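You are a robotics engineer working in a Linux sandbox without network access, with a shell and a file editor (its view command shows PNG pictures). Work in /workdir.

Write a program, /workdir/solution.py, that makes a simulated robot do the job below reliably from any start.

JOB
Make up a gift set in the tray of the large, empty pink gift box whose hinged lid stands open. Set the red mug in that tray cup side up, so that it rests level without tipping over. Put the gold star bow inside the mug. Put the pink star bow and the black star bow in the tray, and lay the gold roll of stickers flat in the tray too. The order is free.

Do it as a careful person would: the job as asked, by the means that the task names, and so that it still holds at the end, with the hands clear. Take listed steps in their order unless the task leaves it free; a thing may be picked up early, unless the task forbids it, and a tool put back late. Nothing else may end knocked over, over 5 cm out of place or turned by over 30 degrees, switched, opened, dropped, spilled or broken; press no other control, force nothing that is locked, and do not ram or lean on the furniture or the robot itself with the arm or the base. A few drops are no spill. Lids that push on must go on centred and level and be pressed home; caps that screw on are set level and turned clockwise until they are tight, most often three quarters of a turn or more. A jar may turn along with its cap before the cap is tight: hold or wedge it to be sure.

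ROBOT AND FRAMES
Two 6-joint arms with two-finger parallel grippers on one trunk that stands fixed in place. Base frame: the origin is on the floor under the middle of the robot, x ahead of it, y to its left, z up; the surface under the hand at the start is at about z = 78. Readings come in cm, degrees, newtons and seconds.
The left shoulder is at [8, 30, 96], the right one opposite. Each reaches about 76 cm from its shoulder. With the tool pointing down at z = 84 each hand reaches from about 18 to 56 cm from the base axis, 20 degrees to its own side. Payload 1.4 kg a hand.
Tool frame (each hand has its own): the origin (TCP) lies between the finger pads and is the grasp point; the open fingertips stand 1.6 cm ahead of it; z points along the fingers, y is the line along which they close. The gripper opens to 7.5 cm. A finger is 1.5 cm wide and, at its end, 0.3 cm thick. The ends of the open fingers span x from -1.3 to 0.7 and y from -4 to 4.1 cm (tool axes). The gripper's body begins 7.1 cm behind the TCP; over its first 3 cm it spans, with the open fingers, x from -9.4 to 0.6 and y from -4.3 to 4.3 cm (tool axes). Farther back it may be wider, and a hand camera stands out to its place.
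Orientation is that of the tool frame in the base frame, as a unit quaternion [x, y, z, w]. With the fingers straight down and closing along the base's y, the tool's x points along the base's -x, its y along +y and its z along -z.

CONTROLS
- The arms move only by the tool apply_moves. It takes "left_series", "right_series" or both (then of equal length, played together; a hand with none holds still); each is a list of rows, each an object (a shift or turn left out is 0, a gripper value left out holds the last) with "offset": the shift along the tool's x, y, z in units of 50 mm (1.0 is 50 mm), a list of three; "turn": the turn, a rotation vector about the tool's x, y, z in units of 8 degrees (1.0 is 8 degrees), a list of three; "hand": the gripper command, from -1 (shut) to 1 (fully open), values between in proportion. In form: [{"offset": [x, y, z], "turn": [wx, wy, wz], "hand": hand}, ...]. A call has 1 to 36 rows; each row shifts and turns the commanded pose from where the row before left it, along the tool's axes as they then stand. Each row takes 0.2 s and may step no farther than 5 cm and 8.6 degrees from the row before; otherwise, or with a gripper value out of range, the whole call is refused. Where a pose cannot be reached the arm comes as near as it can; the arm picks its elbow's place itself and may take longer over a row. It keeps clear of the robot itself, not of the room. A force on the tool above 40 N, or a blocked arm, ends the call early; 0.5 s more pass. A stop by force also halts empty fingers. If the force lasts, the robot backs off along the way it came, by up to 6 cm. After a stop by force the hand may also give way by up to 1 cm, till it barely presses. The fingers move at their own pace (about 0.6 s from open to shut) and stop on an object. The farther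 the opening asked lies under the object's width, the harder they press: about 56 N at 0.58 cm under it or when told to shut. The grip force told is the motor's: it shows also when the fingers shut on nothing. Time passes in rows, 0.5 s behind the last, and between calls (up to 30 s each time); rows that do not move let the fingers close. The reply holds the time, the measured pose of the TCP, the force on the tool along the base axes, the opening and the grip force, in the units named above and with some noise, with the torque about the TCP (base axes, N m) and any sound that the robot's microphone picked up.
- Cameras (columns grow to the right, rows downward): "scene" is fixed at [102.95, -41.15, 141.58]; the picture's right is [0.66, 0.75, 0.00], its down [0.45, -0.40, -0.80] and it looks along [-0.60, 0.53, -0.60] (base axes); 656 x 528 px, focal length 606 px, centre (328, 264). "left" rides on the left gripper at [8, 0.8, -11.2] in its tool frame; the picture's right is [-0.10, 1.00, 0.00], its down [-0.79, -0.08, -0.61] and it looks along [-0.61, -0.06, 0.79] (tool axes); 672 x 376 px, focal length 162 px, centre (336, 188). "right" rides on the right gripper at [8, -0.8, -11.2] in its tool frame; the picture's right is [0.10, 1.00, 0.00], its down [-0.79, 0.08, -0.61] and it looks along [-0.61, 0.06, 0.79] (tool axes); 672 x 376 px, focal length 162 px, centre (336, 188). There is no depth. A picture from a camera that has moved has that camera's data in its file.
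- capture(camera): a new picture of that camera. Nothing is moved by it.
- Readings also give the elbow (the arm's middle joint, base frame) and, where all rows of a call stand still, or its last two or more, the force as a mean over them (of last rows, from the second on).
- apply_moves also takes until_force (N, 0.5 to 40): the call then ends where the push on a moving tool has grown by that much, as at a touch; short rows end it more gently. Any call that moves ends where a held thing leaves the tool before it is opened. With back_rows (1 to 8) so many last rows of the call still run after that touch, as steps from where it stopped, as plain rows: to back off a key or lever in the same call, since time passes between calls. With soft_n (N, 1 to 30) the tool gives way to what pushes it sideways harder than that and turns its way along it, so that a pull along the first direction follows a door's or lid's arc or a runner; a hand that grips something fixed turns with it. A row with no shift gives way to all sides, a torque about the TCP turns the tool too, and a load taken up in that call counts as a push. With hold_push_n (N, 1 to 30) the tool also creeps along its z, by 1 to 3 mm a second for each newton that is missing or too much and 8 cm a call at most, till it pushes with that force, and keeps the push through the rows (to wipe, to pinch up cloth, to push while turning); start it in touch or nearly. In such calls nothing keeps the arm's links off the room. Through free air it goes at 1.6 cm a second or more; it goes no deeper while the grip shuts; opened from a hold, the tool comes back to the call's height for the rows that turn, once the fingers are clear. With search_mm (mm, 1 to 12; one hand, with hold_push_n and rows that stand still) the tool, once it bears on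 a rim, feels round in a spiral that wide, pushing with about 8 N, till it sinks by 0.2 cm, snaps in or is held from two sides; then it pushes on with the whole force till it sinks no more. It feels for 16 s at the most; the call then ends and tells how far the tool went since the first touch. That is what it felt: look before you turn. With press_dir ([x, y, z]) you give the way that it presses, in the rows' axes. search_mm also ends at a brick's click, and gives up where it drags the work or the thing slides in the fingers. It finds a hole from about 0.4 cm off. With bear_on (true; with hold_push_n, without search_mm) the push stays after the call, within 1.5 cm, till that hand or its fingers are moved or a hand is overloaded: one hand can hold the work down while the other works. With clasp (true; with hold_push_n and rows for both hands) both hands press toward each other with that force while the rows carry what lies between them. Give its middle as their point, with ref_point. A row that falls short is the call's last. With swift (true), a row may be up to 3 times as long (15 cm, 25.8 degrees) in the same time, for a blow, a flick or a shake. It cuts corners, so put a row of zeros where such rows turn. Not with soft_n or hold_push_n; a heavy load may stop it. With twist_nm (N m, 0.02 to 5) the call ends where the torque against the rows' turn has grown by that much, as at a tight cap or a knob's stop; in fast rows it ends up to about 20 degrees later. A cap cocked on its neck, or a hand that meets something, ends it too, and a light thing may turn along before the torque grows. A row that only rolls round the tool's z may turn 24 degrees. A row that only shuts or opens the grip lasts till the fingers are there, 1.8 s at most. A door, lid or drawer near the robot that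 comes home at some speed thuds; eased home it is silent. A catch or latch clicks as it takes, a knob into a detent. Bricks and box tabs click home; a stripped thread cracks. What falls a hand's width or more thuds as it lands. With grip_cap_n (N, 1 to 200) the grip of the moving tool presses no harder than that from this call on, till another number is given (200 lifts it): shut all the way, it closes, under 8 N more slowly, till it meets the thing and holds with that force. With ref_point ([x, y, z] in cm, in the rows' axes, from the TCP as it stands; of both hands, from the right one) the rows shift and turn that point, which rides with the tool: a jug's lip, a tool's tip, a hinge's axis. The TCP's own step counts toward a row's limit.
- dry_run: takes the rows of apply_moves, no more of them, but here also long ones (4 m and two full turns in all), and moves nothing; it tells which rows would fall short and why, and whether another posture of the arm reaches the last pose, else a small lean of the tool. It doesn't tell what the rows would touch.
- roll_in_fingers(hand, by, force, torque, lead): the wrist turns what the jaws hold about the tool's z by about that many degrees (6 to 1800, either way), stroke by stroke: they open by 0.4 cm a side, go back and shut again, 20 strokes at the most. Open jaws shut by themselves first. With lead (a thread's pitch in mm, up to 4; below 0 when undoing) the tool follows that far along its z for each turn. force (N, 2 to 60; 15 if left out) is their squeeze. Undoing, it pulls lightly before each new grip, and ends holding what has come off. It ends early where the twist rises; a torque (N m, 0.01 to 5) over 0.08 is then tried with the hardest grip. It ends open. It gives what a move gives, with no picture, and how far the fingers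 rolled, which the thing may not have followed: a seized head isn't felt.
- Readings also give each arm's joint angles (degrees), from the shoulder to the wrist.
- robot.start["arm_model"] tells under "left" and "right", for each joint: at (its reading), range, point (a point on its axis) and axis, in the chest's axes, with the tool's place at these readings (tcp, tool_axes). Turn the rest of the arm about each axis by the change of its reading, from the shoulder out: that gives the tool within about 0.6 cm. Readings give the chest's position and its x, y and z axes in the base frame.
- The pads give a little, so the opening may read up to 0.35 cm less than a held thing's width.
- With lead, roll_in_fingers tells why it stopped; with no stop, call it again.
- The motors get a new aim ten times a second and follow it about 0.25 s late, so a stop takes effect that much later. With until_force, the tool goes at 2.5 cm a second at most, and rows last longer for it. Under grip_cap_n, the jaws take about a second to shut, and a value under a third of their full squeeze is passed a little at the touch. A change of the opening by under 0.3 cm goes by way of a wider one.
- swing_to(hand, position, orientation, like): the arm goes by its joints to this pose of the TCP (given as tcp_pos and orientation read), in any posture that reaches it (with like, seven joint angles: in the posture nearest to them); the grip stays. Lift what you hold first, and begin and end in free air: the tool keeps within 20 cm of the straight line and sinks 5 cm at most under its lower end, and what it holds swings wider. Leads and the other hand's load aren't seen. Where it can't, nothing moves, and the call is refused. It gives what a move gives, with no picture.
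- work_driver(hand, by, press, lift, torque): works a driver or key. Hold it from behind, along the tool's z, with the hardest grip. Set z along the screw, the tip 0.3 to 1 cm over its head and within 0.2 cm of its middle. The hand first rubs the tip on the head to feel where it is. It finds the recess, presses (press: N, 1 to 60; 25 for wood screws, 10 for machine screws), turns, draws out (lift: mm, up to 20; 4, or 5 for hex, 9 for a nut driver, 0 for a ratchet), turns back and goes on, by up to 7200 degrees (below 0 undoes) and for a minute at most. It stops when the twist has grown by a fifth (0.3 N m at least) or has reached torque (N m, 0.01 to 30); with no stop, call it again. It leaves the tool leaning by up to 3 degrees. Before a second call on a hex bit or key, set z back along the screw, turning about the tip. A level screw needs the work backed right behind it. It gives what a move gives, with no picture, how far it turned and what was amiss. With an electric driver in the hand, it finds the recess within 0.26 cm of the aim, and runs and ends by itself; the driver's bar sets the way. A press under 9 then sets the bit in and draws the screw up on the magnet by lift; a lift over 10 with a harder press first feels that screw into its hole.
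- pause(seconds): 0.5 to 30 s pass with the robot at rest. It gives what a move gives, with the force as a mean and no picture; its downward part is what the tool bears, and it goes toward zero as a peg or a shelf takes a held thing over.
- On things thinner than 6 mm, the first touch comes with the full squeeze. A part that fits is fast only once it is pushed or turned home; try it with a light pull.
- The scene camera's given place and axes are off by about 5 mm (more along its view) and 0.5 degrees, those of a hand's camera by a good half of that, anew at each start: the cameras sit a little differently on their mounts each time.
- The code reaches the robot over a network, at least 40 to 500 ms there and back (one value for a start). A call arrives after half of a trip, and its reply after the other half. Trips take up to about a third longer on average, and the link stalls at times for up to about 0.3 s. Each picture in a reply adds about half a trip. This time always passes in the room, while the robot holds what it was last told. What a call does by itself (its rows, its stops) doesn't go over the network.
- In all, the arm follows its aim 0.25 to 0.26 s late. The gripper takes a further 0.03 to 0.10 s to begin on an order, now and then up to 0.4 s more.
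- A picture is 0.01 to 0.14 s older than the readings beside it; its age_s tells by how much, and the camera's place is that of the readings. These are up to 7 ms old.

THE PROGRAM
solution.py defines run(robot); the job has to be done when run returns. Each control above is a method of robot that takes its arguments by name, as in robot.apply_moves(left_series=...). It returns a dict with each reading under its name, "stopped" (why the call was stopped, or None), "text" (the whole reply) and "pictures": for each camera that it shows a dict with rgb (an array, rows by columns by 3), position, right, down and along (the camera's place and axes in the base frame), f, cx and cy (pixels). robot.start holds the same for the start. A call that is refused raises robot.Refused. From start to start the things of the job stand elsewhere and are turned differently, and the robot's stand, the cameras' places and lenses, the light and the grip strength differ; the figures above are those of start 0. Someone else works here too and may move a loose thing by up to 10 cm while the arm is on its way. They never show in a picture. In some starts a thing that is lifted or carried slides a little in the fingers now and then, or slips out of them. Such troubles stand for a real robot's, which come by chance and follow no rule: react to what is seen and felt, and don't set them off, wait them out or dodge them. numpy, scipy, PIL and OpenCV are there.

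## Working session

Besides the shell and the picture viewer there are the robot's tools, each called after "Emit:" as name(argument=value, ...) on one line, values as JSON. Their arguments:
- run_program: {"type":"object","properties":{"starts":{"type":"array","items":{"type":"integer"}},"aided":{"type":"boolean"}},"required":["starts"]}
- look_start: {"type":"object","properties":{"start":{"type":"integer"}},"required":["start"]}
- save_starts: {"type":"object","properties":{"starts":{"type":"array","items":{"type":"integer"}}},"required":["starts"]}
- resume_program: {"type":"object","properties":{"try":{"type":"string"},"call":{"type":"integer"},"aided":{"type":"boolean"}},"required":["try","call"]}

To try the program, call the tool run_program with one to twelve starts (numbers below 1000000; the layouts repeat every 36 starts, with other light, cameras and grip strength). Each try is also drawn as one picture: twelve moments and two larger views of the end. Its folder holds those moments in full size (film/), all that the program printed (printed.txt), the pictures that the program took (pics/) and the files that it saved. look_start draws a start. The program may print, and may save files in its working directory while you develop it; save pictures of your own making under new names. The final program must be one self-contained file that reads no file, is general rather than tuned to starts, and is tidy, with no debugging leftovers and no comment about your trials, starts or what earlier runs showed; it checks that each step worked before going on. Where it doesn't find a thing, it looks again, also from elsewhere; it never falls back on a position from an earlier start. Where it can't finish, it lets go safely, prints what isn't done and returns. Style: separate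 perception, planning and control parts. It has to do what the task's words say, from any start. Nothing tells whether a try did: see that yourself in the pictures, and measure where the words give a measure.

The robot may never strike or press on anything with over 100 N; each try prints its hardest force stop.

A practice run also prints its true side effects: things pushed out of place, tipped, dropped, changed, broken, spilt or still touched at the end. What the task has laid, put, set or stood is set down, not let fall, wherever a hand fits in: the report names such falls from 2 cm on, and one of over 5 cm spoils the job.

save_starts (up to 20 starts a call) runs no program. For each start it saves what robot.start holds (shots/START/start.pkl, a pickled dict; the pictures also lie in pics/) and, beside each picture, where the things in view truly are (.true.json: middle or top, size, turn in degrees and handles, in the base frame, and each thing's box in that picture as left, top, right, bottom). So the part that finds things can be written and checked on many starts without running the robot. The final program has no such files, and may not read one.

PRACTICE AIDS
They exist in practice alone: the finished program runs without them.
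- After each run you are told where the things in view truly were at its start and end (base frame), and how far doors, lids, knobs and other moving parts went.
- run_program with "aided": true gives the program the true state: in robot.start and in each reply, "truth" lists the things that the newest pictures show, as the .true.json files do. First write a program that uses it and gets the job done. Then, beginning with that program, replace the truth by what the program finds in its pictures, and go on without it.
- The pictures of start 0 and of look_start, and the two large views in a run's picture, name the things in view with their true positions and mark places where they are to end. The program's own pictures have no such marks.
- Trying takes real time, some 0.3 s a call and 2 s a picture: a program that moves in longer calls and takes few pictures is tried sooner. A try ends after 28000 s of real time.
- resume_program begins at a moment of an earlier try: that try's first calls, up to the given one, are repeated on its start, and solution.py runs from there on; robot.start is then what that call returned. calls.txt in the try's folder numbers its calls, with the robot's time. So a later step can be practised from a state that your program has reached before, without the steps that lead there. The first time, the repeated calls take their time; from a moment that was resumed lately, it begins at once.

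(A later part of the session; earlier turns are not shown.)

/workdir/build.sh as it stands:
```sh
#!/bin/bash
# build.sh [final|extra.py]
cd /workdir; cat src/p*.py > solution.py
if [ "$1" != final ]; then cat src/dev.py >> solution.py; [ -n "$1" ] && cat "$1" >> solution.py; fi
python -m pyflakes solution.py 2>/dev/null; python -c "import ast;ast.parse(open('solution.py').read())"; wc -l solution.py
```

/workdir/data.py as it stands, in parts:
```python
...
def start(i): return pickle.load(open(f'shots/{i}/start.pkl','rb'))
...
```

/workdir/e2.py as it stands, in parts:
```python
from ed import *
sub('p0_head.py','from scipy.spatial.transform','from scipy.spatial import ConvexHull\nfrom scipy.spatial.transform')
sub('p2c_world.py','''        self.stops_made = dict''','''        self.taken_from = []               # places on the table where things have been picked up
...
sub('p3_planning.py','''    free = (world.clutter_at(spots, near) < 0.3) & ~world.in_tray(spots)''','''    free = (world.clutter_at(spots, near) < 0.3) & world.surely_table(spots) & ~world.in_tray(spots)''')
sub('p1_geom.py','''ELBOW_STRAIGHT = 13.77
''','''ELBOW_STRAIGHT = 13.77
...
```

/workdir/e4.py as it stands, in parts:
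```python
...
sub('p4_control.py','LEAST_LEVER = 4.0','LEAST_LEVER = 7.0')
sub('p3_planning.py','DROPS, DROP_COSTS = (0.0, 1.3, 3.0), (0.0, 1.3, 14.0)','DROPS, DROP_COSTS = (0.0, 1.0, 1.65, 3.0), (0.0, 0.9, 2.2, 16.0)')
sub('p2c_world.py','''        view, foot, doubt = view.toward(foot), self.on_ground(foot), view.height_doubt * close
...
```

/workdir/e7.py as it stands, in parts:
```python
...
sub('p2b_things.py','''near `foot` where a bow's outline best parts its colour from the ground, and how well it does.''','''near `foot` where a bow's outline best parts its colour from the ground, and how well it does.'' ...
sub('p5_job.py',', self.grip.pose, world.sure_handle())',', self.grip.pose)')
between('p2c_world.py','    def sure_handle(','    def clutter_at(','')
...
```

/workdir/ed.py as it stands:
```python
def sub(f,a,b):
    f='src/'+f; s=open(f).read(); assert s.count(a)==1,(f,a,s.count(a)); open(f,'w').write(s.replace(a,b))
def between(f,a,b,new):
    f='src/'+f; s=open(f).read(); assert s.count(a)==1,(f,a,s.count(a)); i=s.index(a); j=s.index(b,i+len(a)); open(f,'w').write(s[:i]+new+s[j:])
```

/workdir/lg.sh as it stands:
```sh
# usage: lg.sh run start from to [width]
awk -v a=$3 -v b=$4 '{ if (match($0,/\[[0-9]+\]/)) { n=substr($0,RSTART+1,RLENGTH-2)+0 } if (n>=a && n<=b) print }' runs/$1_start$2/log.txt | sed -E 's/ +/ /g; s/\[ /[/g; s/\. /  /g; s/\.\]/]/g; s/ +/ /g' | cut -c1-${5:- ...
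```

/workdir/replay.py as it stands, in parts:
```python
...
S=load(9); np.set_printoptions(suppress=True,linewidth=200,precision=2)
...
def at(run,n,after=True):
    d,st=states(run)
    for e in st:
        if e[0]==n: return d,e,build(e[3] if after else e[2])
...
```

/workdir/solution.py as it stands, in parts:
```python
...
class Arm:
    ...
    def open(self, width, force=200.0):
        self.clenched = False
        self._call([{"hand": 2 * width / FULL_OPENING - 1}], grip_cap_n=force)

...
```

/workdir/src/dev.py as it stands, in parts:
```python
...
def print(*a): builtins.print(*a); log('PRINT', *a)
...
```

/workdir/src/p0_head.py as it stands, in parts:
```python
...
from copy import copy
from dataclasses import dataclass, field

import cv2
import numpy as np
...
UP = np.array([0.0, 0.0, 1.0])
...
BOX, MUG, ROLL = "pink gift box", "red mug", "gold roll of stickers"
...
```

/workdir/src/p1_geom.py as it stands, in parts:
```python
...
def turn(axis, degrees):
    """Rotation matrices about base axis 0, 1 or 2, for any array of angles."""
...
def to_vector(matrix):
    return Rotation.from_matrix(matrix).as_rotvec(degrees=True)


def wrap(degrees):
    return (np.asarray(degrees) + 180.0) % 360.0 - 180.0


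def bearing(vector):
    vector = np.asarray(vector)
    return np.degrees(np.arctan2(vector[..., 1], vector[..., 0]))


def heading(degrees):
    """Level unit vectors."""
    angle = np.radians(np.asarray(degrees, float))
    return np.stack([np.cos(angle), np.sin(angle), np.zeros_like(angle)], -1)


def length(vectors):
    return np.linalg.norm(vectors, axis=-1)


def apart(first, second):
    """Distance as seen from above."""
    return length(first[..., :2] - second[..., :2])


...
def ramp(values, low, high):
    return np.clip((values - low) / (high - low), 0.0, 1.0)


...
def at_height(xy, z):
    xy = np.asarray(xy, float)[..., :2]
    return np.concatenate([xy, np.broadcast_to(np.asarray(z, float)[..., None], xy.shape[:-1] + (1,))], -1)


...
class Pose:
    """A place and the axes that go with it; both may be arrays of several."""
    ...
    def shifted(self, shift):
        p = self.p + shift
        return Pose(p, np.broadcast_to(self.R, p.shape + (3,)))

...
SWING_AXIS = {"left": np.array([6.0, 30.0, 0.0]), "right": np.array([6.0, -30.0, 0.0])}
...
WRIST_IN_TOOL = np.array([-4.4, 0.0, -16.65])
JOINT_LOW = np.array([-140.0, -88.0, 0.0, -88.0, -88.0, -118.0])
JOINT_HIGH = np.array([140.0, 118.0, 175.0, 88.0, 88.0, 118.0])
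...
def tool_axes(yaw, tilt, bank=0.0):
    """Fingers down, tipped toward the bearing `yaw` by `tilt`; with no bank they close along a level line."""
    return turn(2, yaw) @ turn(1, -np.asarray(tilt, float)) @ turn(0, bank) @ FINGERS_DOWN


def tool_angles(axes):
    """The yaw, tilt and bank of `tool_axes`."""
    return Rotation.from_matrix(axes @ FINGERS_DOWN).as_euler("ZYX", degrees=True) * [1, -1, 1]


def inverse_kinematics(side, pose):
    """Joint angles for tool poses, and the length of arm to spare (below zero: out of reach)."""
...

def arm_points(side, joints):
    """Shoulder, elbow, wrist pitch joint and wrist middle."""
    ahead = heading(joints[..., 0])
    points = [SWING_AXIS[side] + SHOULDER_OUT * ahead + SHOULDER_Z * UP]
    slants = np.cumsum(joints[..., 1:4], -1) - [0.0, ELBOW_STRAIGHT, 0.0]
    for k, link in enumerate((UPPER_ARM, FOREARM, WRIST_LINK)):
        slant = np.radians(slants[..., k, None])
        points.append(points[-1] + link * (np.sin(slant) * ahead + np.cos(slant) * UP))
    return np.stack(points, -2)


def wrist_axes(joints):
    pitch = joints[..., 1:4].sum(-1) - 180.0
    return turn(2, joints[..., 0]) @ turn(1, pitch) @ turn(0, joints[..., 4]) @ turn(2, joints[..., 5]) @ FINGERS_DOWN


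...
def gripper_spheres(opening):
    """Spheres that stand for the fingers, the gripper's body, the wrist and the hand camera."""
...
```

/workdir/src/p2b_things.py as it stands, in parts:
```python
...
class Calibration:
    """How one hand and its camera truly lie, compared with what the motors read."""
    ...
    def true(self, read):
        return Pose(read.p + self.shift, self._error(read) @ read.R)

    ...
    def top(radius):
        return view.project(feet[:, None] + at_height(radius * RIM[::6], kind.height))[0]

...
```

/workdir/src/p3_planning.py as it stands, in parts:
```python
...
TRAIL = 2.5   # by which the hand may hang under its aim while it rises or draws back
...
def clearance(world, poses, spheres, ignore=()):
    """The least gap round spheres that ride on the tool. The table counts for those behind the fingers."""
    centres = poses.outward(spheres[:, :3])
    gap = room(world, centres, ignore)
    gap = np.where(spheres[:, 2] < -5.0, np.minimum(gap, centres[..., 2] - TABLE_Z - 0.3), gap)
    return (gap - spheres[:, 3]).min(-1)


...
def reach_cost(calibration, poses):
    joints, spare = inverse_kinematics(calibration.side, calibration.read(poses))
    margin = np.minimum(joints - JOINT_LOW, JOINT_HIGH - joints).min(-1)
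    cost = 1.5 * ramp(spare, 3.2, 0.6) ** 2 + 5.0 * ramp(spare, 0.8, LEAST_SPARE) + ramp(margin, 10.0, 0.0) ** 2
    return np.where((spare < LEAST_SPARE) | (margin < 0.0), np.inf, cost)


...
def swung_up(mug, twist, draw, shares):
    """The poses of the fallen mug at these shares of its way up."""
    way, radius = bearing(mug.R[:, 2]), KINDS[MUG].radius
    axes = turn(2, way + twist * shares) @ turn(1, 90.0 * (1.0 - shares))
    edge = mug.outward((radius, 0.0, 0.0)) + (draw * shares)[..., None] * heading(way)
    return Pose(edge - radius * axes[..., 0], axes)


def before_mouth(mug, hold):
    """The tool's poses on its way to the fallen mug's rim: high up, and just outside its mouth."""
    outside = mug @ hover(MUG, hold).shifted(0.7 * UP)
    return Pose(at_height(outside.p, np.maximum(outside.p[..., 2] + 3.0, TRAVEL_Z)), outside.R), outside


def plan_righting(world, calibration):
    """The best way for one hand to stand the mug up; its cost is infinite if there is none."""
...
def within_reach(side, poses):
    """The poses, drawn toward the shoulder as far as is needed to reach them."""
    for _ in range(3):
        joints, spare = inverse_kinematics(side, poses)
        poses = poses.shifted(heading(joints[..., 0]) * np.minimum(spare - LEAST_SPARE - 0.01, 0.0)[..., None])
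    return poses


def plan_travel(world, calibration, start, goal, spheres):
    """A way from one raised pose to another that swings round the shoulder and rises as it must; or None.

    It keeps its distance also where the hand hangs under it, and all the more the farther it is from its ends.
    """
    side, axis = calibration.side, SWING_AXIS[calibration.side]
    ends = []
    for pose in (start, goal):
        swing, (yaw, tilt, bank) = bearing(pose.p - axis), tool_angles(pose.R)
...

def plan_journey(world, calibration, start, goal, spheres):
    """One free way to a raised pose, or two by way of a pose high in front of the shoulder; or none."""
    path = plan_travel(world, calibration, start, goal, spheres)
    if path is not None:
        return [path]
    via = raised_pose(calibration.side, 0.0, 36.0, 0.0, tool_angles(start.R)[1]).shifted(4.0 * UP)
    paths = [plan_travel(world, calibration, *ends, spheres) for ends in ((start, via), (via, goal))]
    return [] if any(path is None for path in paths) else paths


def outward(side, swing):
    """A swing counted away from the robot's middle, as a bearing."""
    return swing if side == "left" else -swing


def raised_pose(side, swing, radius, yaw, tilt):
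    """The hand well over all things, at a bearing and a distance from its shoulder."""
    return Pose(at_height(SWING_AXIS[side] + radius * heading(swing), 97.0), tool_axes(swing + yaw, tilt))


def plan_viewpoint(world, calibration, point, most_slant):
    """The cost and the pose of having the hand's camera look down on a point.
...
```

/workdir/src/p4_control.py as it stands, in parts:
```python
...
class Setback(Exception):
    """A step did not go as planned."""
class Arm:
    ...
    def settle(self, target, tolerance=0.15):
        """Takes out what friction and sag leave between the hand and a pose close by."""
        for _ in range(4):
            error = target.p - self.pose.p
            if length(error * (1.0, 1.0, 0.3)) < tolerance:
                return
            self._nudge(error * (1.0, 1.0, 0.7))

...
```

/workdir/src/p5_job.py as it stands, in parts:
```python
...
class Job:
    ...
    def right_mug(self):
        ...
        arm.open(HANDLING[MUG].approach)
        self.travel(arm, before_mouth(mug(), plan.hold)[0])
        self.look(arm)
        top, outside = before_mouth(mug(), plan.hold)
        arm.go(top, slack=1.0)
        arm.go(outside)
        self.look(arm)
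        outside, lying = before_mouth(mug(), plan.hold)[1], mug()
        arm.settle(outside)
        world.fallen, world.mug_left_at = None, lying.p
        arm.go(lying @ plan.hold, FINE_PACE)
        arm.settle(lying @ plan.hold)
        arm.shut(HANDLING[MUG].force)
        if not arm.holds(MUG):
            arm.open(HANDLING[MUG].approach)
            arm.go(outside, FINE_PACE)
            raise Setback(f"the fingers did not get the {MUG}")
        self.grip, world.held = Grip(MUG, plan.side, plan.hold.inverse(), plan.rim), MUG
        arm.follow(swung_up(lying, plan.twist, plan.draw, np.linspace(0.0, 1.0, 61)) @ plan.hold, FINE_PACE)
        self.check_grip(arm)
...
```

```bash
cd /workdir && cp -r src src_bak13 && cat replay.py ed.py && grep -n "class Calibration" -A32 src/p2a_perception.py
```

```text
import pickle, sys, numpy as np, json, glob
from load import load
from PIL import Image
S=load(9); np.set_printoptions(suppress=True,linewidth=200,precision=2)
def states(run):
    d=glob.glob(f'runs/{run}*')[0]
    return d, pickle.load(open(d+'/states.pkl','rb'))
def build(blob):
    s=pickle.loads(blob); W=S.World(); P=lambda d: S.Pose(d['p'],d['R'])
    W.box=s['box'] and P(s['box']); W.things={k:P(v) for k,v in s['things'].items()}; W.handle=s['handle']; W.held=s['held']; W.bow_let_go=s['bow_let_go']; W.bow_seen_in_mug=s['bow_seen']
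    W.fallen=s.get('fallen') and P(s['fallen']); W.mug_left_at=s.get('left_at')
    if s.get('clutter') is not None: W.clutter=s['clutter'].astype(np.float32)/255
    else: W.clutter[:]=0
    A={}
    for side,a in s['arms'].items():
        arm=S.Arm.__new__(S.Arm); arm.side=side; arm.read=P(a['read']); arm.command=arm.read; arm.opening=a['opening']; arm.told_mount=P(a['told'])
        arm.calibration=S.Calibration(side,P(a['mount']),a['twist'],a['shift'],a['known']); arm.mount_fitted=a['fitted']; A[side]=arm
    grip=s['grip'] and P(s['grip'])
    return W,A,grip
def at(run,n,after=True):
    d,st=states(run)
    for e in st:
        if e[0]==n: return d,e,build(e[3] if after else e[2])
def pic_file(d,n,side):
    st=pickle.load(open(d+'/states.pkl','rb'))
    if n==0: return f'{d}/pics/000_{side}.png'
    k=[e[0] for e in st if e[0]>0].index(n)
    return [f for f in sorted(glob.glob(f'{d}/pics/*.png'),key=lambda f:int(f.split('/')[-1].split('_')[0])) if '/000_' not in f][k]
def picture(d,n,side):
    f=pic_file(d,n,side); c=json.load(open(f[:-4]+'.json'))
    c['rgb']=np.array(Image.open(f).convert('RGB')); return c
def sub(f,a,b):
    f='src/'+f; s=open(f).read(); assert s.count(a)==1,(f,a,s.count(a)); open(f,'w').write(s.replace(a,b))
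def between(f,a,b,new):
    f='src/'+f; s=open(f).read(); assert s.count(a)==1,(f,a,s.count(a)); i=s.index(a); j=s.index(b,i+len(a)); open(f,'w').write(s[:i]+new+s[j:])
```

```bash
cd /workdir && grep -n "class Calibration" -A30 src/*.py | cut -d- -f3- | head -40; ./lg.sh 046 790 120 200 220 | grep -v truth | head -50
```

```text
src/p2b_things.py:13:class Calibration:
    """How one hand and its camera truly lie, compared with what the motors read."""
    side: str
    mount: Pose = None                                              # the camera in the tool frame
    twist: np.ndarray = field(default_factory=lambda: np.zeros(3))  # of the wrist's pitch, lean and roll
    shift: np.ndarray = field(default_factory=lambda: np.zeros(3))
    known: bool = False

    def _error(self, pose):
        joints = inverse_kinematics(self.side, pose)[0]
        return wrist_axes(joints + np.r_[0, 0, 0, self.twist]) @ np.swapaxes(wrist_axes(joints), -1, -2)

    def true(self, read):
        return Pose(read.p + self.shift, self._error(read) @ read.R)

    def read(self, true):
        return Pose(true.p - self.shift, np.swapaxes(self._error(true), -1, -2) @ true.R)

    def learn(self, read, true):
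        joints = inverse_kinematics(self.side, read)[0]
        wrist = Rotation.from_matrix(turn(2, -joints[0]) @ true.R @ FINGERS_DOWN).as_euler("YXZ", degrees=True)
        self.twist = wrap(wrist - [joints[1:4].sum() - 180.0, joints[4], joints[5]])
        self.shift = true.p - read.p
        self.known = True


def fit_mount(view, tool, opening):
    """The hand camera's pose in the tool frame, from where it sees the fingers (None if it cannot tell)."""
    points, tangents, outward = [], [], []
    for first, last, count, way in FINGER_OUTLINE:
        for mirror in (np.array([1, 1, 1]), np.array([1, -1, 1])):
 [120] t193.5 r rows 1 at [27.79 18.23 81.15] [65 31 0] lag [0.04 0.28 0.67] [0 -0.5 -0.5 0.4 0.2 0 ] F [1 1 1] w 7.46 g 0.1 
 lowered 6 err [-0.06 0.03 0.1 ] rot 1.0
 [121] t195.3 r rows 1 at [27.81 18.2 81.13] [65 31 0] lag [0.06 0.25 0.65] [-0 -0.5 -0.4 0.3 0.2 0 ] F [-1 -0 1] w 4.88 g 24.6 
 [122] t196.1 r rows 1 at [27.8 18.21 81.13] [65 31 0] lag [0.05 0.26 0.65] [0 -0.5 -0.4 0.3 0.2 0 ] F [-1 -3 2] w 4.88 g 25.1 
 [123] t197.3 r rows 3 at [27.6 17.89 82.73] [65 29 0] lag [-0.2 -0.32 -1.2 ] [-0 1.2 0.2 -0.1 0.2 0.1] F [-1 -2 -2] w 4.88 g 25.0 
 [124] t199.3 r rows 7 at [27.72 17.94 93.15] [66 29 -0] lag [0.03 -0.1 -0.85] [-0.1 1 -0.1 0.1 0.2 0.2] F [1 4 -1] w 4.88 g 24.3 
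SET tray [61.6 -27.97 78.3 ]
 [125] t207.8 r rows 33 at [59.58 -27.98 91.86] [2 35 0] lag [-0.26 0.06 0.36] [0 -0.8 0.6 0.3 -0 -0.4] F [-9 -1 -2] w 4.88 g 24.9 
LOOK [127] right True twist [-5.5 0.6 -0.4] shift [-1.06 0.28 0.96] grip [0.52 0 1.99] up [-0.07 -0.01 1 ] | red mu[64.9 6.7] gold r[60.9 -18.3] pink s[69.4 -24.2] h3
 [128] t211.3 r rows 1 at [58.04 -28.01 91.27] [2 30 0] lag [-0.13 0.08 -0.23] [0.1 -0.2 0.9 -0.5 -0.1 -0.2] F [7 -1 -0] w 4.88 g 25.1 
 [129] t212.7 r rows 4 at [60.55 -28 82.72] [2 29 -0] lag [-0.49 -0.01 0.4 ] [0 -1 0.9 0.8 -0 -0.1] F [-7 1 -0] w 4.88 g 25.2 
 [130] t213.5 r rows 1 at [61.38 -27.97 82.77] [2 31 -0] lag [-0.05 0.02 0.69] [0 -1.1 0.7 0.1 -0 -0 ] F [-9 0 1] w 4.88 g 24.3 
 [131] t214.3 r rows 1 at [61.3 -27.84 82.59] [2 30 -0] lag [0.17 0.17 0.84] [0.2 -0.8 -0.3 0.4 -0.2 0 ] F [-4 -0 2] w 4.88 g 24.8 
 [132] t215.2 r rows 1 at [61.19 -27.99 82.44] [2 30 0] lag [0.3 0.16 0.89] [0.1 -0.8 -0.2 0 0.1 -0.1] F [3 1 2] w 4.88 g 24.6 
 settled 3 err [-0.15 -0 -0.12] rot 0.4
 [133] t216.0 r rows 1 at [60.93 -27.96 81.52] [2 30 0] lag [0.13 0.19 0.97] [0.2 -1.2 0.3 0.1 0.1 -0.1] F [-2 -1 3] w 4.88 g 25.1 
 [134] t217.0 r rows 1 at [61.13 -27.99 80.73] [2 30 -0] lag [0.26 0.16 1.18] [0.2 -1 -0.6 0.8 -0 -0 ] F [1 1 2] w 4.88 g 24.9 
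 [135] t217.8 r rows 1 at [61.25 -27.92 80.7 ] [2 31 0] lag [0.44 0.23 1.56] [0.2 -1.4 -0.5 0.6 0.1 -0.1] F [3 1 3] w 4.88 g 24.6 
 [136] t218.6 r rows 1 at [61.32 -27.86 80.65] [2 31 -0] lag [0.64 0.29 1.9 ] [0.3 -1.9 -0.3 0.2 -0.1 -0 ] F [-2 0 5] w 4.87 g 24.5 
 [137] t219.4 r rows 1 at [61.41 -28 80.62] [2 31 0] lag [0.9 0.24 2.22] [0.2 -1.9 -0.9 0.3 0.1 -0.1] F [4 0 6] w 4.87 g 24.8 
 lowered 5 err [-0.37 0.01 -0.3 ] rot 1.2
 [138] t220.4 r rows 1 at [61.29 -28.02 80.1 ] [2 31 0] lag [0.78 0.22 1.7 ] [0.2 -1.2 -1.3 0.5 -0 -0.1] F [1 1 5] w 5.96 g 0.1 
 [139] t221.8 r rows 4 at [60.89 -27.95 81.55] [2 29 0] lag [-0.4 0.07 -1.35] [0.1 1.3 0.3 -0.2 0 -0 ] F [-3 0 -2] w 5.96 g 0.0 
 [140] t223.7 r rows 6 at [58.02 -28.03 92.9 ] [2 29 -0] lag [-0.15 0.06 -1.1 ] [0.1 0.7 0.9 -0.5 -0 -0 ] F [5 0 -1] w 5.96 g 0.0 
LOOK [141] right True twist [-5.4 0.7 -0.5] shift [-1.06 0.16 0.57] | red mu[64.9 6.7] gold r[61 -18.3] pink s[69.2 -24.3] black [62.6 -28 ] h3
LOOK [142] scene None | red mu[64.9 6.7] gold r[61 -18.3] pink s[69.2 -24.3] black [62.6 -28 ] h3
 [143] t231.9 r rows 21 at [31.34 -55.36 97.07] [-45 20 0] lag [-0.12 0.1 0.07] [-0 -0.5 0.5 -0.2 0 -0.1] F [-5 5 -4] w 5.96 g 0.1 
PICK red mug left [-2 60 -0] rim -1 -> tray [60.71 -7.9 78.3 ] cost 3.3
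 [145] t233.7 l rows 1 at [31.44 55.47 96.91] [45 20 0] lag [-0.01 0.01 -0.09] [-0.1 0.1 0 -0 0.2 -0.1] F [-1 -2 -1] w 3.23 g 0.1 
 [146] t240.5 l rows 29 at [64.17 3.11 92.61] [-2 60 -0] lag [0.06 0.04 1.11] [0.2 -0.8 -0.7 1 -0.4 -0.1] F [2 -0 4] w 3.23 g 0.0 
LOOK [148] left True twist [-4.1 1.3 -2.5] shift [-1.2 -0.31 1.54] | red mu[65.1 6.8] gold r[61.2 -19.2] pink s[69.2 -24.3] black [62.6 -28 ] h3
 [149] t243.0 l rows 1 at [64.43 3.24 91.34] [-2 61 -0] lag [0.07 0.15 0.96] [0.2 -1.1 0.3 0.1 -0.3 -0.3] F [0 0 2] w 3.23 g 0.1 
LOOK [150] left True twist [-4.1 1.3 -2.5] shift [-1.13 -0.24 1.54] | red mu[65.2 6.8] gold r[61.2 -19.2] pink s[69.2 -24.3] black [62.6 -28 ] h3
 [151] t244.6 l rows 1 at [64.41 3.25 90.45] [-2 60 -0] lag [0.14 0.28 0.68] [0.4 -0.8 0.4 -0.1 -0.4 -0.1] F [-8 5 -0] w 3.23 g 0.0 
 settled 1 err [0.04 -0.13 -0.05] rot 0.5
 [152] t245.4 l rows 1 at [64.47 3.06 89.81] [-2 60 -0] lag [0.21 0.18 1.04] [0.3 -0.9 -0.3 0.4 -0.2 -0.1] F [5 -1 2] w 3.23 g 0.2 
 [153] t246.2 l rows 1 at [64.38 3.05 88.61] [-2 60 0] lag [0.12 0.17 0.84] [0.3 -0.9 0 0.4 -0.3 -0.1] F [2 -1 2] w 3.23 g 0.1 
 [154] t247.0 l rows 1 at [64.35 2.97 87.57] [-2 60 0] lag [0.09 0.09 0.8 ] [0.1 -0.8 -0 0.4 -0.1 -0.1] F [-4 2 2] w 3.23 g 0.1 
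 [155] t247.8 l rows 1 at [64.42 3.03 87.5 ] [-2 60 0] lag [0.09 0.05 0.86] [0.1 -0.9 -0.1 0.5 -0.3 -0.1] F [0 -0 2] w 3.23 g 0.1 
 lowered 4 err [0.03 0.09 -0.06] rot 0.6
 [156] t248.8 l rows 1 at [64.46 3.03 87.5 ] [-2 60 -0] lag [0.13 0.05 0.86] [0.2 -0.7 -0.3 0.6 -0.2 0.1] F [-4 2 1] w 0.72 g 52.0 
 [157] t249.6 l rows 1 at [64.46 3.02 87.5 ] [-2 60 -0] lag [0.13 0.04 0.86] [0.1 -0.7 -0.4 0.6 -0.2 0.1] F [-3 2 2] w 0.72 g 52.7 
 [158] t251.8 l rows 7 at [64.34 3.15 90.1 ] [-2 59 1] lag [-0.12 0.13 -0.36] [0.2 0.8 -1.7 2.3 -0.5 0.2] F [11 -7 -5] w 0.72 g 52.1 
 [159] t252.8 l rows 2 at [64.15 3.17 93.51] [-2 59 0] lag [-0.21 0.07 -0.49] [0.1 0.4 -0.4 1.1 -0.6 0.1] F [5 -3 -4] w 0.72 g 51.7 
SET tray [60.71 -7.9 78.3 ]
LOOK [160] left True twist [-4 1.4 -2.6] shift [-1.2 -0.34 1.29] grip [7.65 3.7 5.18] up [0.02 -0.01 1 ] | gold r[61.2 -19.1] pink s[69.2 -24.3] black [62.6 -28 ] h3
 [161] t256.6 l rows 9 at [64.62 3.07 93.72] [-90 65 95] lag [0.45 0 1.72] [0.3 -1.3 -1.3 1.6 -0.2 0 ] F [1 1 1] w 0.72 g 51.9 
PRINT INJECT [64.62 3.07 93.72]
 [162] t258.2 l rows 4 at [64.76 3.01 94.49] [-93 66 99] lag [0.59 -0.06 2.49] [0.3 -1.3 -1.4 -0.2 -0.3 -0.9] F [-1 1 -1] w 2.99 g 0.1 
 [163] t259.2 l rows 1 at [64.81 3 94.77] [-95 66 101] lag [0.64 -0.07 2.77] [0.3 -1.3 -1.4 -1 -0.2 -1 ] F [1 1 -1] w 0.0 g 40.5 
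```

```bash
cd /workdir && cat > e8.py <<'EOF'
from ed import sub, between
between('p3_planning.py','def plan_travel(','def plan_journey(','''def round_shoulder(calibration, start, goal, shares):
    """Poses on a swing round the shoulder, on which a hand that is not banked stays so."""
    axis, ends = SWING_AXIS[calibration.side], []
    for pose in (start, goal):
        swing, (yaw, tilt, bank) = bearing(pose.p - axis), tool_angles(pose.R)
        ends.append([swing, apart(pose.p, axis), pose.p[2], wrap(yaw - swing), tilt, bank])
    swing, radius, z, yaw, tilt, bank = (ends[0] + shares[:, None] * np.subtract(ends[1], ends[0])).T
    return Pose(at_height(axis + radius[:, None] * heading(swing), z), tool_axes(swing + yaw, tilt, bank))


def by_joints(calibration, start, goal, shares):
    """Poses on a way on which all joints turn evenly, which keeps the wrist of a banked hand within its range."""
    first, last = (inverse_kinematics(calibration.side, calibration.read(pose))[0] for pose in (start, goal))
    joints = first + shares[:, None] * (last - first)
    axes = wrist_axes(joints)
    return calibration.true(Pose(arm_points(calibration.side, joints)[:, -1] - axes @ WRIST_IN_TOOL, axes))


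def plan_travel(world, calibration, start, goal, spheres):
    """A way from one raised pose to another that swings round the shoulder and rises as it must; or None.

    It keeps its distance also where the hand hangs under it, and all the more the farther it is from its ends.
    """
    side, progress = calibration.side, np.linspace(0.0, 1.0, 61)
    banked = world.held is None and max(abs(tool_angles(pose.R)[2]) for pose in (start, goal)) > 30.0
    best, best_cost = None, np.inf
    for way, height, ease, pull in product((round_shoulder, by_joints) if banked else (round_shoulder,),
                                           (0.0, 95.0, 98.0, 101.0), (0.1, 0.35), (0.0, 6.0, -6.0)):
        middle = np.minimum(ramp(progress, 0.0, ease), ramp(progress, 1.0, 1.0 - ease))
        along = ramp(progress, 0.1, 0.9) if height and ease < 0.2 else progress
        path = way(calibration, start, goal, along)
        path = path.shifted(np.outer(middle * np.maximum(height - path.p[:, 2], 0.0), UP)
                            - pull * np.sin(np.pi * along)[:, None] * heading(bearing(path.p - SWING_AXIS[side])))
        read = within_reach(side, calibration.read(path))
        path, margin = Pose(read.p + calibration.shift, path.R), joint_margin(inverse_kinematics(side, read)[0])
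        if margin.min() < min(0.0, margin[0], margin[-1]) - 4.0:
            continue
        gap, low = (clearance(world, path.shifted(-drop * UP), spheres, (world.held,)) for drop in (0.0, TRAIL))
        if gap.min() < min(0.5, gap[0] - 0.1, gap[-1] - 0.1):
            continue
        gap = np.minimum(gap, low)
        wanted = np.minimum(gap[0] + 0.3 * apart(path.p, start.p), gap[-1] + 0.3 * apart(path.p, goal.p))
        cost = (10.0 * (np.minimum(wanted, 2.0) - gap).max() + 10.0 * (ramp(gap, 3.0, 0.0) ** 2).mean()
                + np.minimum(reach_cost(calibration, path[4:-4]), 20.0).mean()
                + 0.02 * length(np.diff(path.p, axis=0)).sum())
        if cost < best_cost:
            best, best_cost = path, cost
    return best


''')
sub('p3_planning.py','''    margin = np.minimum(joints - JOINT_LOW, JOINT_HIGH - joints).min(-1)
''','''    margin = joint_margin(joints)
''')
sub('p1_geom.py','''def arm_points(side, joints):''','''def joint_margin(joints):
    """How far the joint that is nearest to an end of its range is from it."""
    return np.minimum(joints - JOINT_LOW, JOINT_HIGH - joints).min(-1)


def arm_points(side, joints):''')
sub('p0_head.py','from dataclasses import dataclass, field\n','from dataclasses import dataclass, field\nfrom itertools import product\n')
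sub('p5_job.py','''        arm.settle(outside)
        world.fallen, world.mug_left_at''','''        arm.settle(outside)
        if length(arm.pose.p - outside.p) > 1.5 or length(to_vector(outside.R.T @ arm.pose.R)) > 12.0:
            raise Setback(f"the {arm.side} hand did not get before the {MUG}")
        world.fallen, world.mug_left_at''')
EOF
python3 e8.py && ./build.sh && cat load.py && cat > t_right2.py <<'EOF'
# travel feasibility to and from righting poses
from replay import *
import time
d,e,(W,A,g)=at('045_start633',198); W.things.pop(S.MUG,None); W.held=None
cals={s:S.Calibration(s,A[s].calibration.mount,A[s].calibration.twist,A[s].calibration.shift,True) for s in S.SIDES}
sp=S.gripper_spheres(3.2)
def info(paths,c):
    if not paths: return 'NONE'
    m=min(S.joint_margin(S.inverse_kinematics(c.side,c.read(p))[0]).min() for p in paths)
    gap=min(S.clearance(W,p,sp).min() for p in paths)
    return '%d m%.0f g%.1f z%.0f'%(len(paths),m,gap,max(p.p[:,2].max() for p in paths))
for x,y in ((30,0),(43,11),(55,10),(65,15),(45,30),(60,30),(72,22)):
    for phi in range(15,360,45):
        R=S.turn(2,phi)@S.turn(1,90); W.fallen=S.Pose(np.array([x,y,81.9])-4.75*R[:,2],R)
        W.handle=20.*(np.abs(S.wrap(S.bearing(S.RIM)-65))<6); t=time.time()
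        p=min((S.plan_righting(W,c) for c in cals.values()),key=lambda p:p.cost)
        if not np.isfinite(p.cost): print((x,y),phi,'--'); continue
        c=cals[p.side]; top=S.before_mouth(W.fallen,p.hold)[0]
        park=S.raised_pose(p.side,S.outward(p.side,45.),36.,0.,20.)
        vc,vp=S.plan_viewpoint(W,c,W.fallen.outward(4.75*S.UP),35.)
        end=S.swung_up(W.fallen,p.twist,p.draw,np.array(1.0))@p.hold; end=S.Pose(S.at_height(end.p,94.),end.R)
        print((x,y),phi,p.side[0],'%.1f'%p.cost,S.tool_angles(top.R).round(),'| park',info(S.plan_journey(W,c,park,top,sp),c),'| view',info(S.plan_journey(W,c,vp,top,sp),c) if np.isfinite(vc) else '-','| back',info(S.plan_journey(W,c,top,park,sp),c),'| end',info(S.plan_journey(W,c,end,park,sp),c),'%.1f'%(time.time()-t))
EOF
python3 t_right2.py
```

```text
2462 solution.py
import glob,sys
def load(upto=9):
    g={'__name__':'sol'}
    import types; m=types.ModuleType('sol'); sys.modules['sol']=m
    for f in sorted(glob.glob('/workdir/src/p*.py')):
        if int(f.split('/')[-1][1])<=upto: exec(compile(open(f).read(),f,'exec'),m.__dict__)
    return m
(30, 0) 15 l 2.1 [-20.  -6. -82.] | park 1 m8 g3.0 z97 | view 1 m8 g3.0 z95 | back 1 m8 g3.0 z97 | end 1 m32 g3.0 z97 1.2
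(30, 0) 60 l 0.0 [ 12. -15. -77.] | park 1 m21 g3.0 z97 | view 1 m10 g3.0 z95 | back 1 m21 g3.0 z97 | end 1 m33 g3.0 z97 1.2
(30, 0) 105 r 2.8 [ 88. -19. -43.] | park 1 m-1 g3.0 z97 | view 1 m7 g3.0 z95 | back 1 m-1 g3.0 z97 | end 1 m31 g3.0 z97 1.2
(30, 0) 150 --
(30, 0) 195 --
(30, 0) 240 l 1.5 [-104.  -26.   34.] | park 1 m8 g2.5 z97 | view 1 m8 g2.5 z95 | back 1 m8 g2.5 z97 | end 1 m33 g3.0 z97 1.2
(30, 0) 285 r 0.0 [-29. -23.  70.] | park 1 m26 g3.0 z97 | view 1 m2 g3.0 z95 | back 1 m26 g3.0 z97 | end 1 m6 g3.0 z97 1.1
(30, 0) 330 r 0.3 [ 16. -23.  70.] | park 1 m9 g3.0 z97 | view 1 m2 g3.0 z95 | back 1 m9 g3.0 z97 | end 1 m28 g3.0 z97 1.0
(43, 11) 15 l 12.2 [  0.  -3. -80.] | park 1 m9 g3.0 z98 | view 1 m-2 g3.0 z95 | back 1 m9 g3.0 z98 | end 1 m15 g3.0 z97 1.2
(43, 11) 60 l 0.0 [ 37. -34. -37.] | park 1 m10 g3.0 z97 | view 1 m-2 g3.0 z95 | back 1 m10 g3.0 z97 | end 1 m25 g3.0 z97 1.2
(43, 11) 105 l 0.2 [ 72. -24. -57.] | park 1 m21 g3.0 z97 | view 1 m6 g3.0 z101 | back 1 m21 g3.0 z97 | end 1 m32 g3.0 z97 1.2
(43, 11) 150 r 1.2 [130. -23. -44.] | park 1 m20 g3.0 z97 | view 1 m19 g3.0 z95 | back 1 m20 g3.0 z97 | end 1 m31 g3.0 z97 1.3
(43, 11) 195 l 2.2 [-145.  -23.   44.] | park 1 m6 g3.0 z97 | view 1 m6 g3.0 z95 | back 1 m6 g3.0 z97 | end 1 m-5 g3.0 z97 1.1
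(43, 11) 240 l 0.0 [-77. -14.  76.] | park 1 m16 g3.0 z97 | view 1 m6 g3.0 z98 | back 1 m16 g3.0 z97 | end 1 m33 g3.0 z97 1.1
(43, 11) 285 r 0.2 [-30.  -7.  83.] | park 1 m26 g3.0 z97 | view 1 m19 g3.0 z95 | back 1 m26 g3.0 z97 | end 1 m31 g3.0 z97 1.1
(43, 11) 330 r 2.4 [ -3. -14.  63.] | park 1 m28 g3.0 z97 | view 1 m19 g3.0 z95 | back 1 m28 g3.0 z97 | end 1 m31 g3.0 z97 1.1
(55, 10) 15 --
(55, 10) 60 l 0.0 [ 15.  -7. -83.] | park 1 m11 g3.0 z97 | view 1 m11 g3.0 z95 | back 1 m11 g3.0 z97 | end 1 m33 g3.0 z97 1.2
(55, 10) 105 l 0.2 [ 67. -13. -74.] | park 1 m24 g3.0 z97 | view 1 m19 g3.0 z95 | back 1 m24 g3.0 z97 | end 1 m33 g3.0 z97 1.1
(55, 10) 150 l 1.5 [115.  -6. -82.] | park 1 m10 g3.0 z97 | view 1 m10 g3.0 z95 | back 1 m10 g3.0 z97 | end 1 m33 g3.0 z97 1.1
(55, 10) 195 l 1.0 [-127.  -13.   74.] | park 1 m13 g3.0 z101 | view 1 m13 g3.0 z95 | back 1 m13 g3.0 z101 | end 1 m33 g3.0 z97 1.2
(55, 10) 240 l 0.0 [-70.  -0.  90.] | park 1 m15 g3.0 z97 | view 1 m17 g3.0 z95 | back 1 m15 g3.0 z97 | end 1 m33 g3.0 z97 1.2
(55, 10) 285 r 0.3 [-40.  -0.  90.] | park 1 m28 g3.0 z97 | view 1 m21 g3.0 z96 | back 1 m28 g3.0 z97 | end 1 m31 g3.0 z97 1.5
(55, 10) 330 --
(65, 15) 15 --
(65, 15) 60 l 2.8 [ 35.  -0. -90.] | park 1 m22 g3.0 z97 | view 1 m19 g3.0 z95 | back 1 m22 g3.0 z97 | end 1 m33 g3.0 z97 1.3
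(65, 15) 105 l 2.5 [ 70.  -0. -90.] | park 1 m16 g3.0 z97 | view 1 m16 g3.0 z95 | back 1 m16 g3.0 z97 | end 1 m33 g3.0 z97 1.3
(65, 15) 150 l 3.4 [110.  -6. -82.] | park 1 m17 g3.0 z97 | view 1 m17 g3.0 z95 | back 1 m17 g3.0 z97 | end 1 m33 g3.0 z97 1.3
(65, 15) 195 l 1.3 [-130.   -6.   82.] | park 1 m17 g3.0 z101 | view 1 m15 g3.0 z95 | back 1 m17 g3.0 z101 | end 1 m33 g3.0 z97 1.7
(65, 15) 240 l 0.1 [-85.  -0.  90.] | park 1 m25 g3.0 z97 | view 1 m19 g3.0 z95 | back 1 m25 g3.0 z97 | end 1 m33 g3.0 z97 1.3
(65, 15) 285 --
(65, 15) 330 --
(45, 30) 15 --
(45, 30) 60 l 0.7 [ 32. -10. -73.] | park 1 m13 g3.0 z97 | view 1 m5 g3.0 z95 | back 1 m13 g3.0 z97 | end 1 m29 g3.0 z97 1.1
(45, 30) 105 l 0.0 [ 77. -29. -48.] | park 1 m19 g3.0 z97 | view 1 m5 g3.0 z95 | back 1 m19 g3.0 z97 | end 1 m11 g3.0 z97 1.1
(45, 30) 150 l 4.6 [ 45.  10. -87.] | park 1 m6 g3.0 z97 | view 1 m6 g3.0 z98 | back 1 m6 g3.0 z97 | end 1 m-0 g3.0 z97 1.2
(45, 30) 195 r 5.3 [165.  -0. -90.] | park 1 m28 g3.0 z97 | view 1 m24 g3.0 z100 | back 1 m28 g3.0 z97 | end 1 m31 g3.0 z97 1.2
(45, 30) 240 l 0.0 [-87. -24.  57.] | park 1 m29 g3.0 z97 | view 1 m5 g3.0 z95 | back 1 m29 g3.0 z97 | end 1 m-2 g3.0 z97 1.1
(45, 30) 285 l 0.0 [-38. -27.  59.] | park 1 m5 g3.0 z97 | view 1 m5 g3.0 z95 | back 1 m5 g3.0 z97 | end 1 m33 g3.0 z97 1.1
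(45, 30) 330 --
(60, 30) 15 --
(60, 30) 60 l 1.8 [ 30.  -0. -90.] | park 1 m5 g3.0 z97 | view 1 m5 g3.0 z95 | back 1 m5 g3.0 z97 | end 1 m33 g3.0 z97 1.1
(60, 30) 105 l 0.0 [ 55.   0. -90.] | park 1 m22 g3.0 z97 | view 1 m19 g3.0 z95 | back 1 m22 g3.0 z97 | end 1 m33 g3.0 z97 1.2
(60, 30) 150 l 1.0 [112. -13. -74.] | park 1 m14 g3.0 z97 | view 1 m14 g3.0 z95 | back 1 m14 g3.0 z97 | end 1 m33 g3.0 z97 1.3
(60, 30) 195 l 1.4 [-130.   -6.   82.] | park 1 m11 g3.0 z98 | view 1 m11 g3.0 z95 | back 1 m11 g3.0 z98 | end 1 m33 g3.0 z97 1.7
(60, 30) 240 l 0.2 [-80.  -6.  82.] | park 1 m22 g3.0 z97 | view 1 m19 g3.0 z95 | back 1 m22 g3.0 z97 | end 1 m33 g3.0 z97 1.5
(60, 30) 285 l 0.4 [-40.  -0.  90.] | park 1 m10 g3.0 z97 | view 1 m11 g3.0 z95 | back 1 m10 g3.0 z97 | end 1 m33 g3.0 z97 1.3
(60, 30) 330 --
(72, 22) 15 --
(72, 22) 60 --
(72, 22) 105 l 1.0 [ 75.  -0. -90.] | park 1 m29 g3.0 z97 | view 1 m20 g3.0 z95 | back 1 m29 g3.0 z97 | end 1 m33 g3.0 z97 1.2
(72, 22) 150 l 3.5 [115.  -0. -90.] | park 1 m17 g3.0 z97 | view 1 m17 g3.0 z95 | back 1 m17 g3.0 z97 | end 1 m33 g3.0 z97 1.2
(72, 22) 195 l 3.5 [-130.   -0.   90.] | park 1 m16 g3.0 z98 | view 1 m16 g3.0 z95 | back 1 m16 g3.0 z98 | end 1 m33 g3.0 z97 1.2
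(72, 22) 240 l 1.0 [-90.  -0.  90.] | park 1 m26 g3.0 z97 | view 1 m20 g3.0 z95 | back 1 m26 g3.0 z97 | end 1 m33 g3.0 z97 1.2
(72, 22) 285 --
(72, 22) 330 --
```

```bash
cd /workdir && ./build.sh && cat x_topple.py >> solution.py && python3 -c "import ast;ast.parse(open('solution.py').read())"
```

```text
2462 solution.py
```

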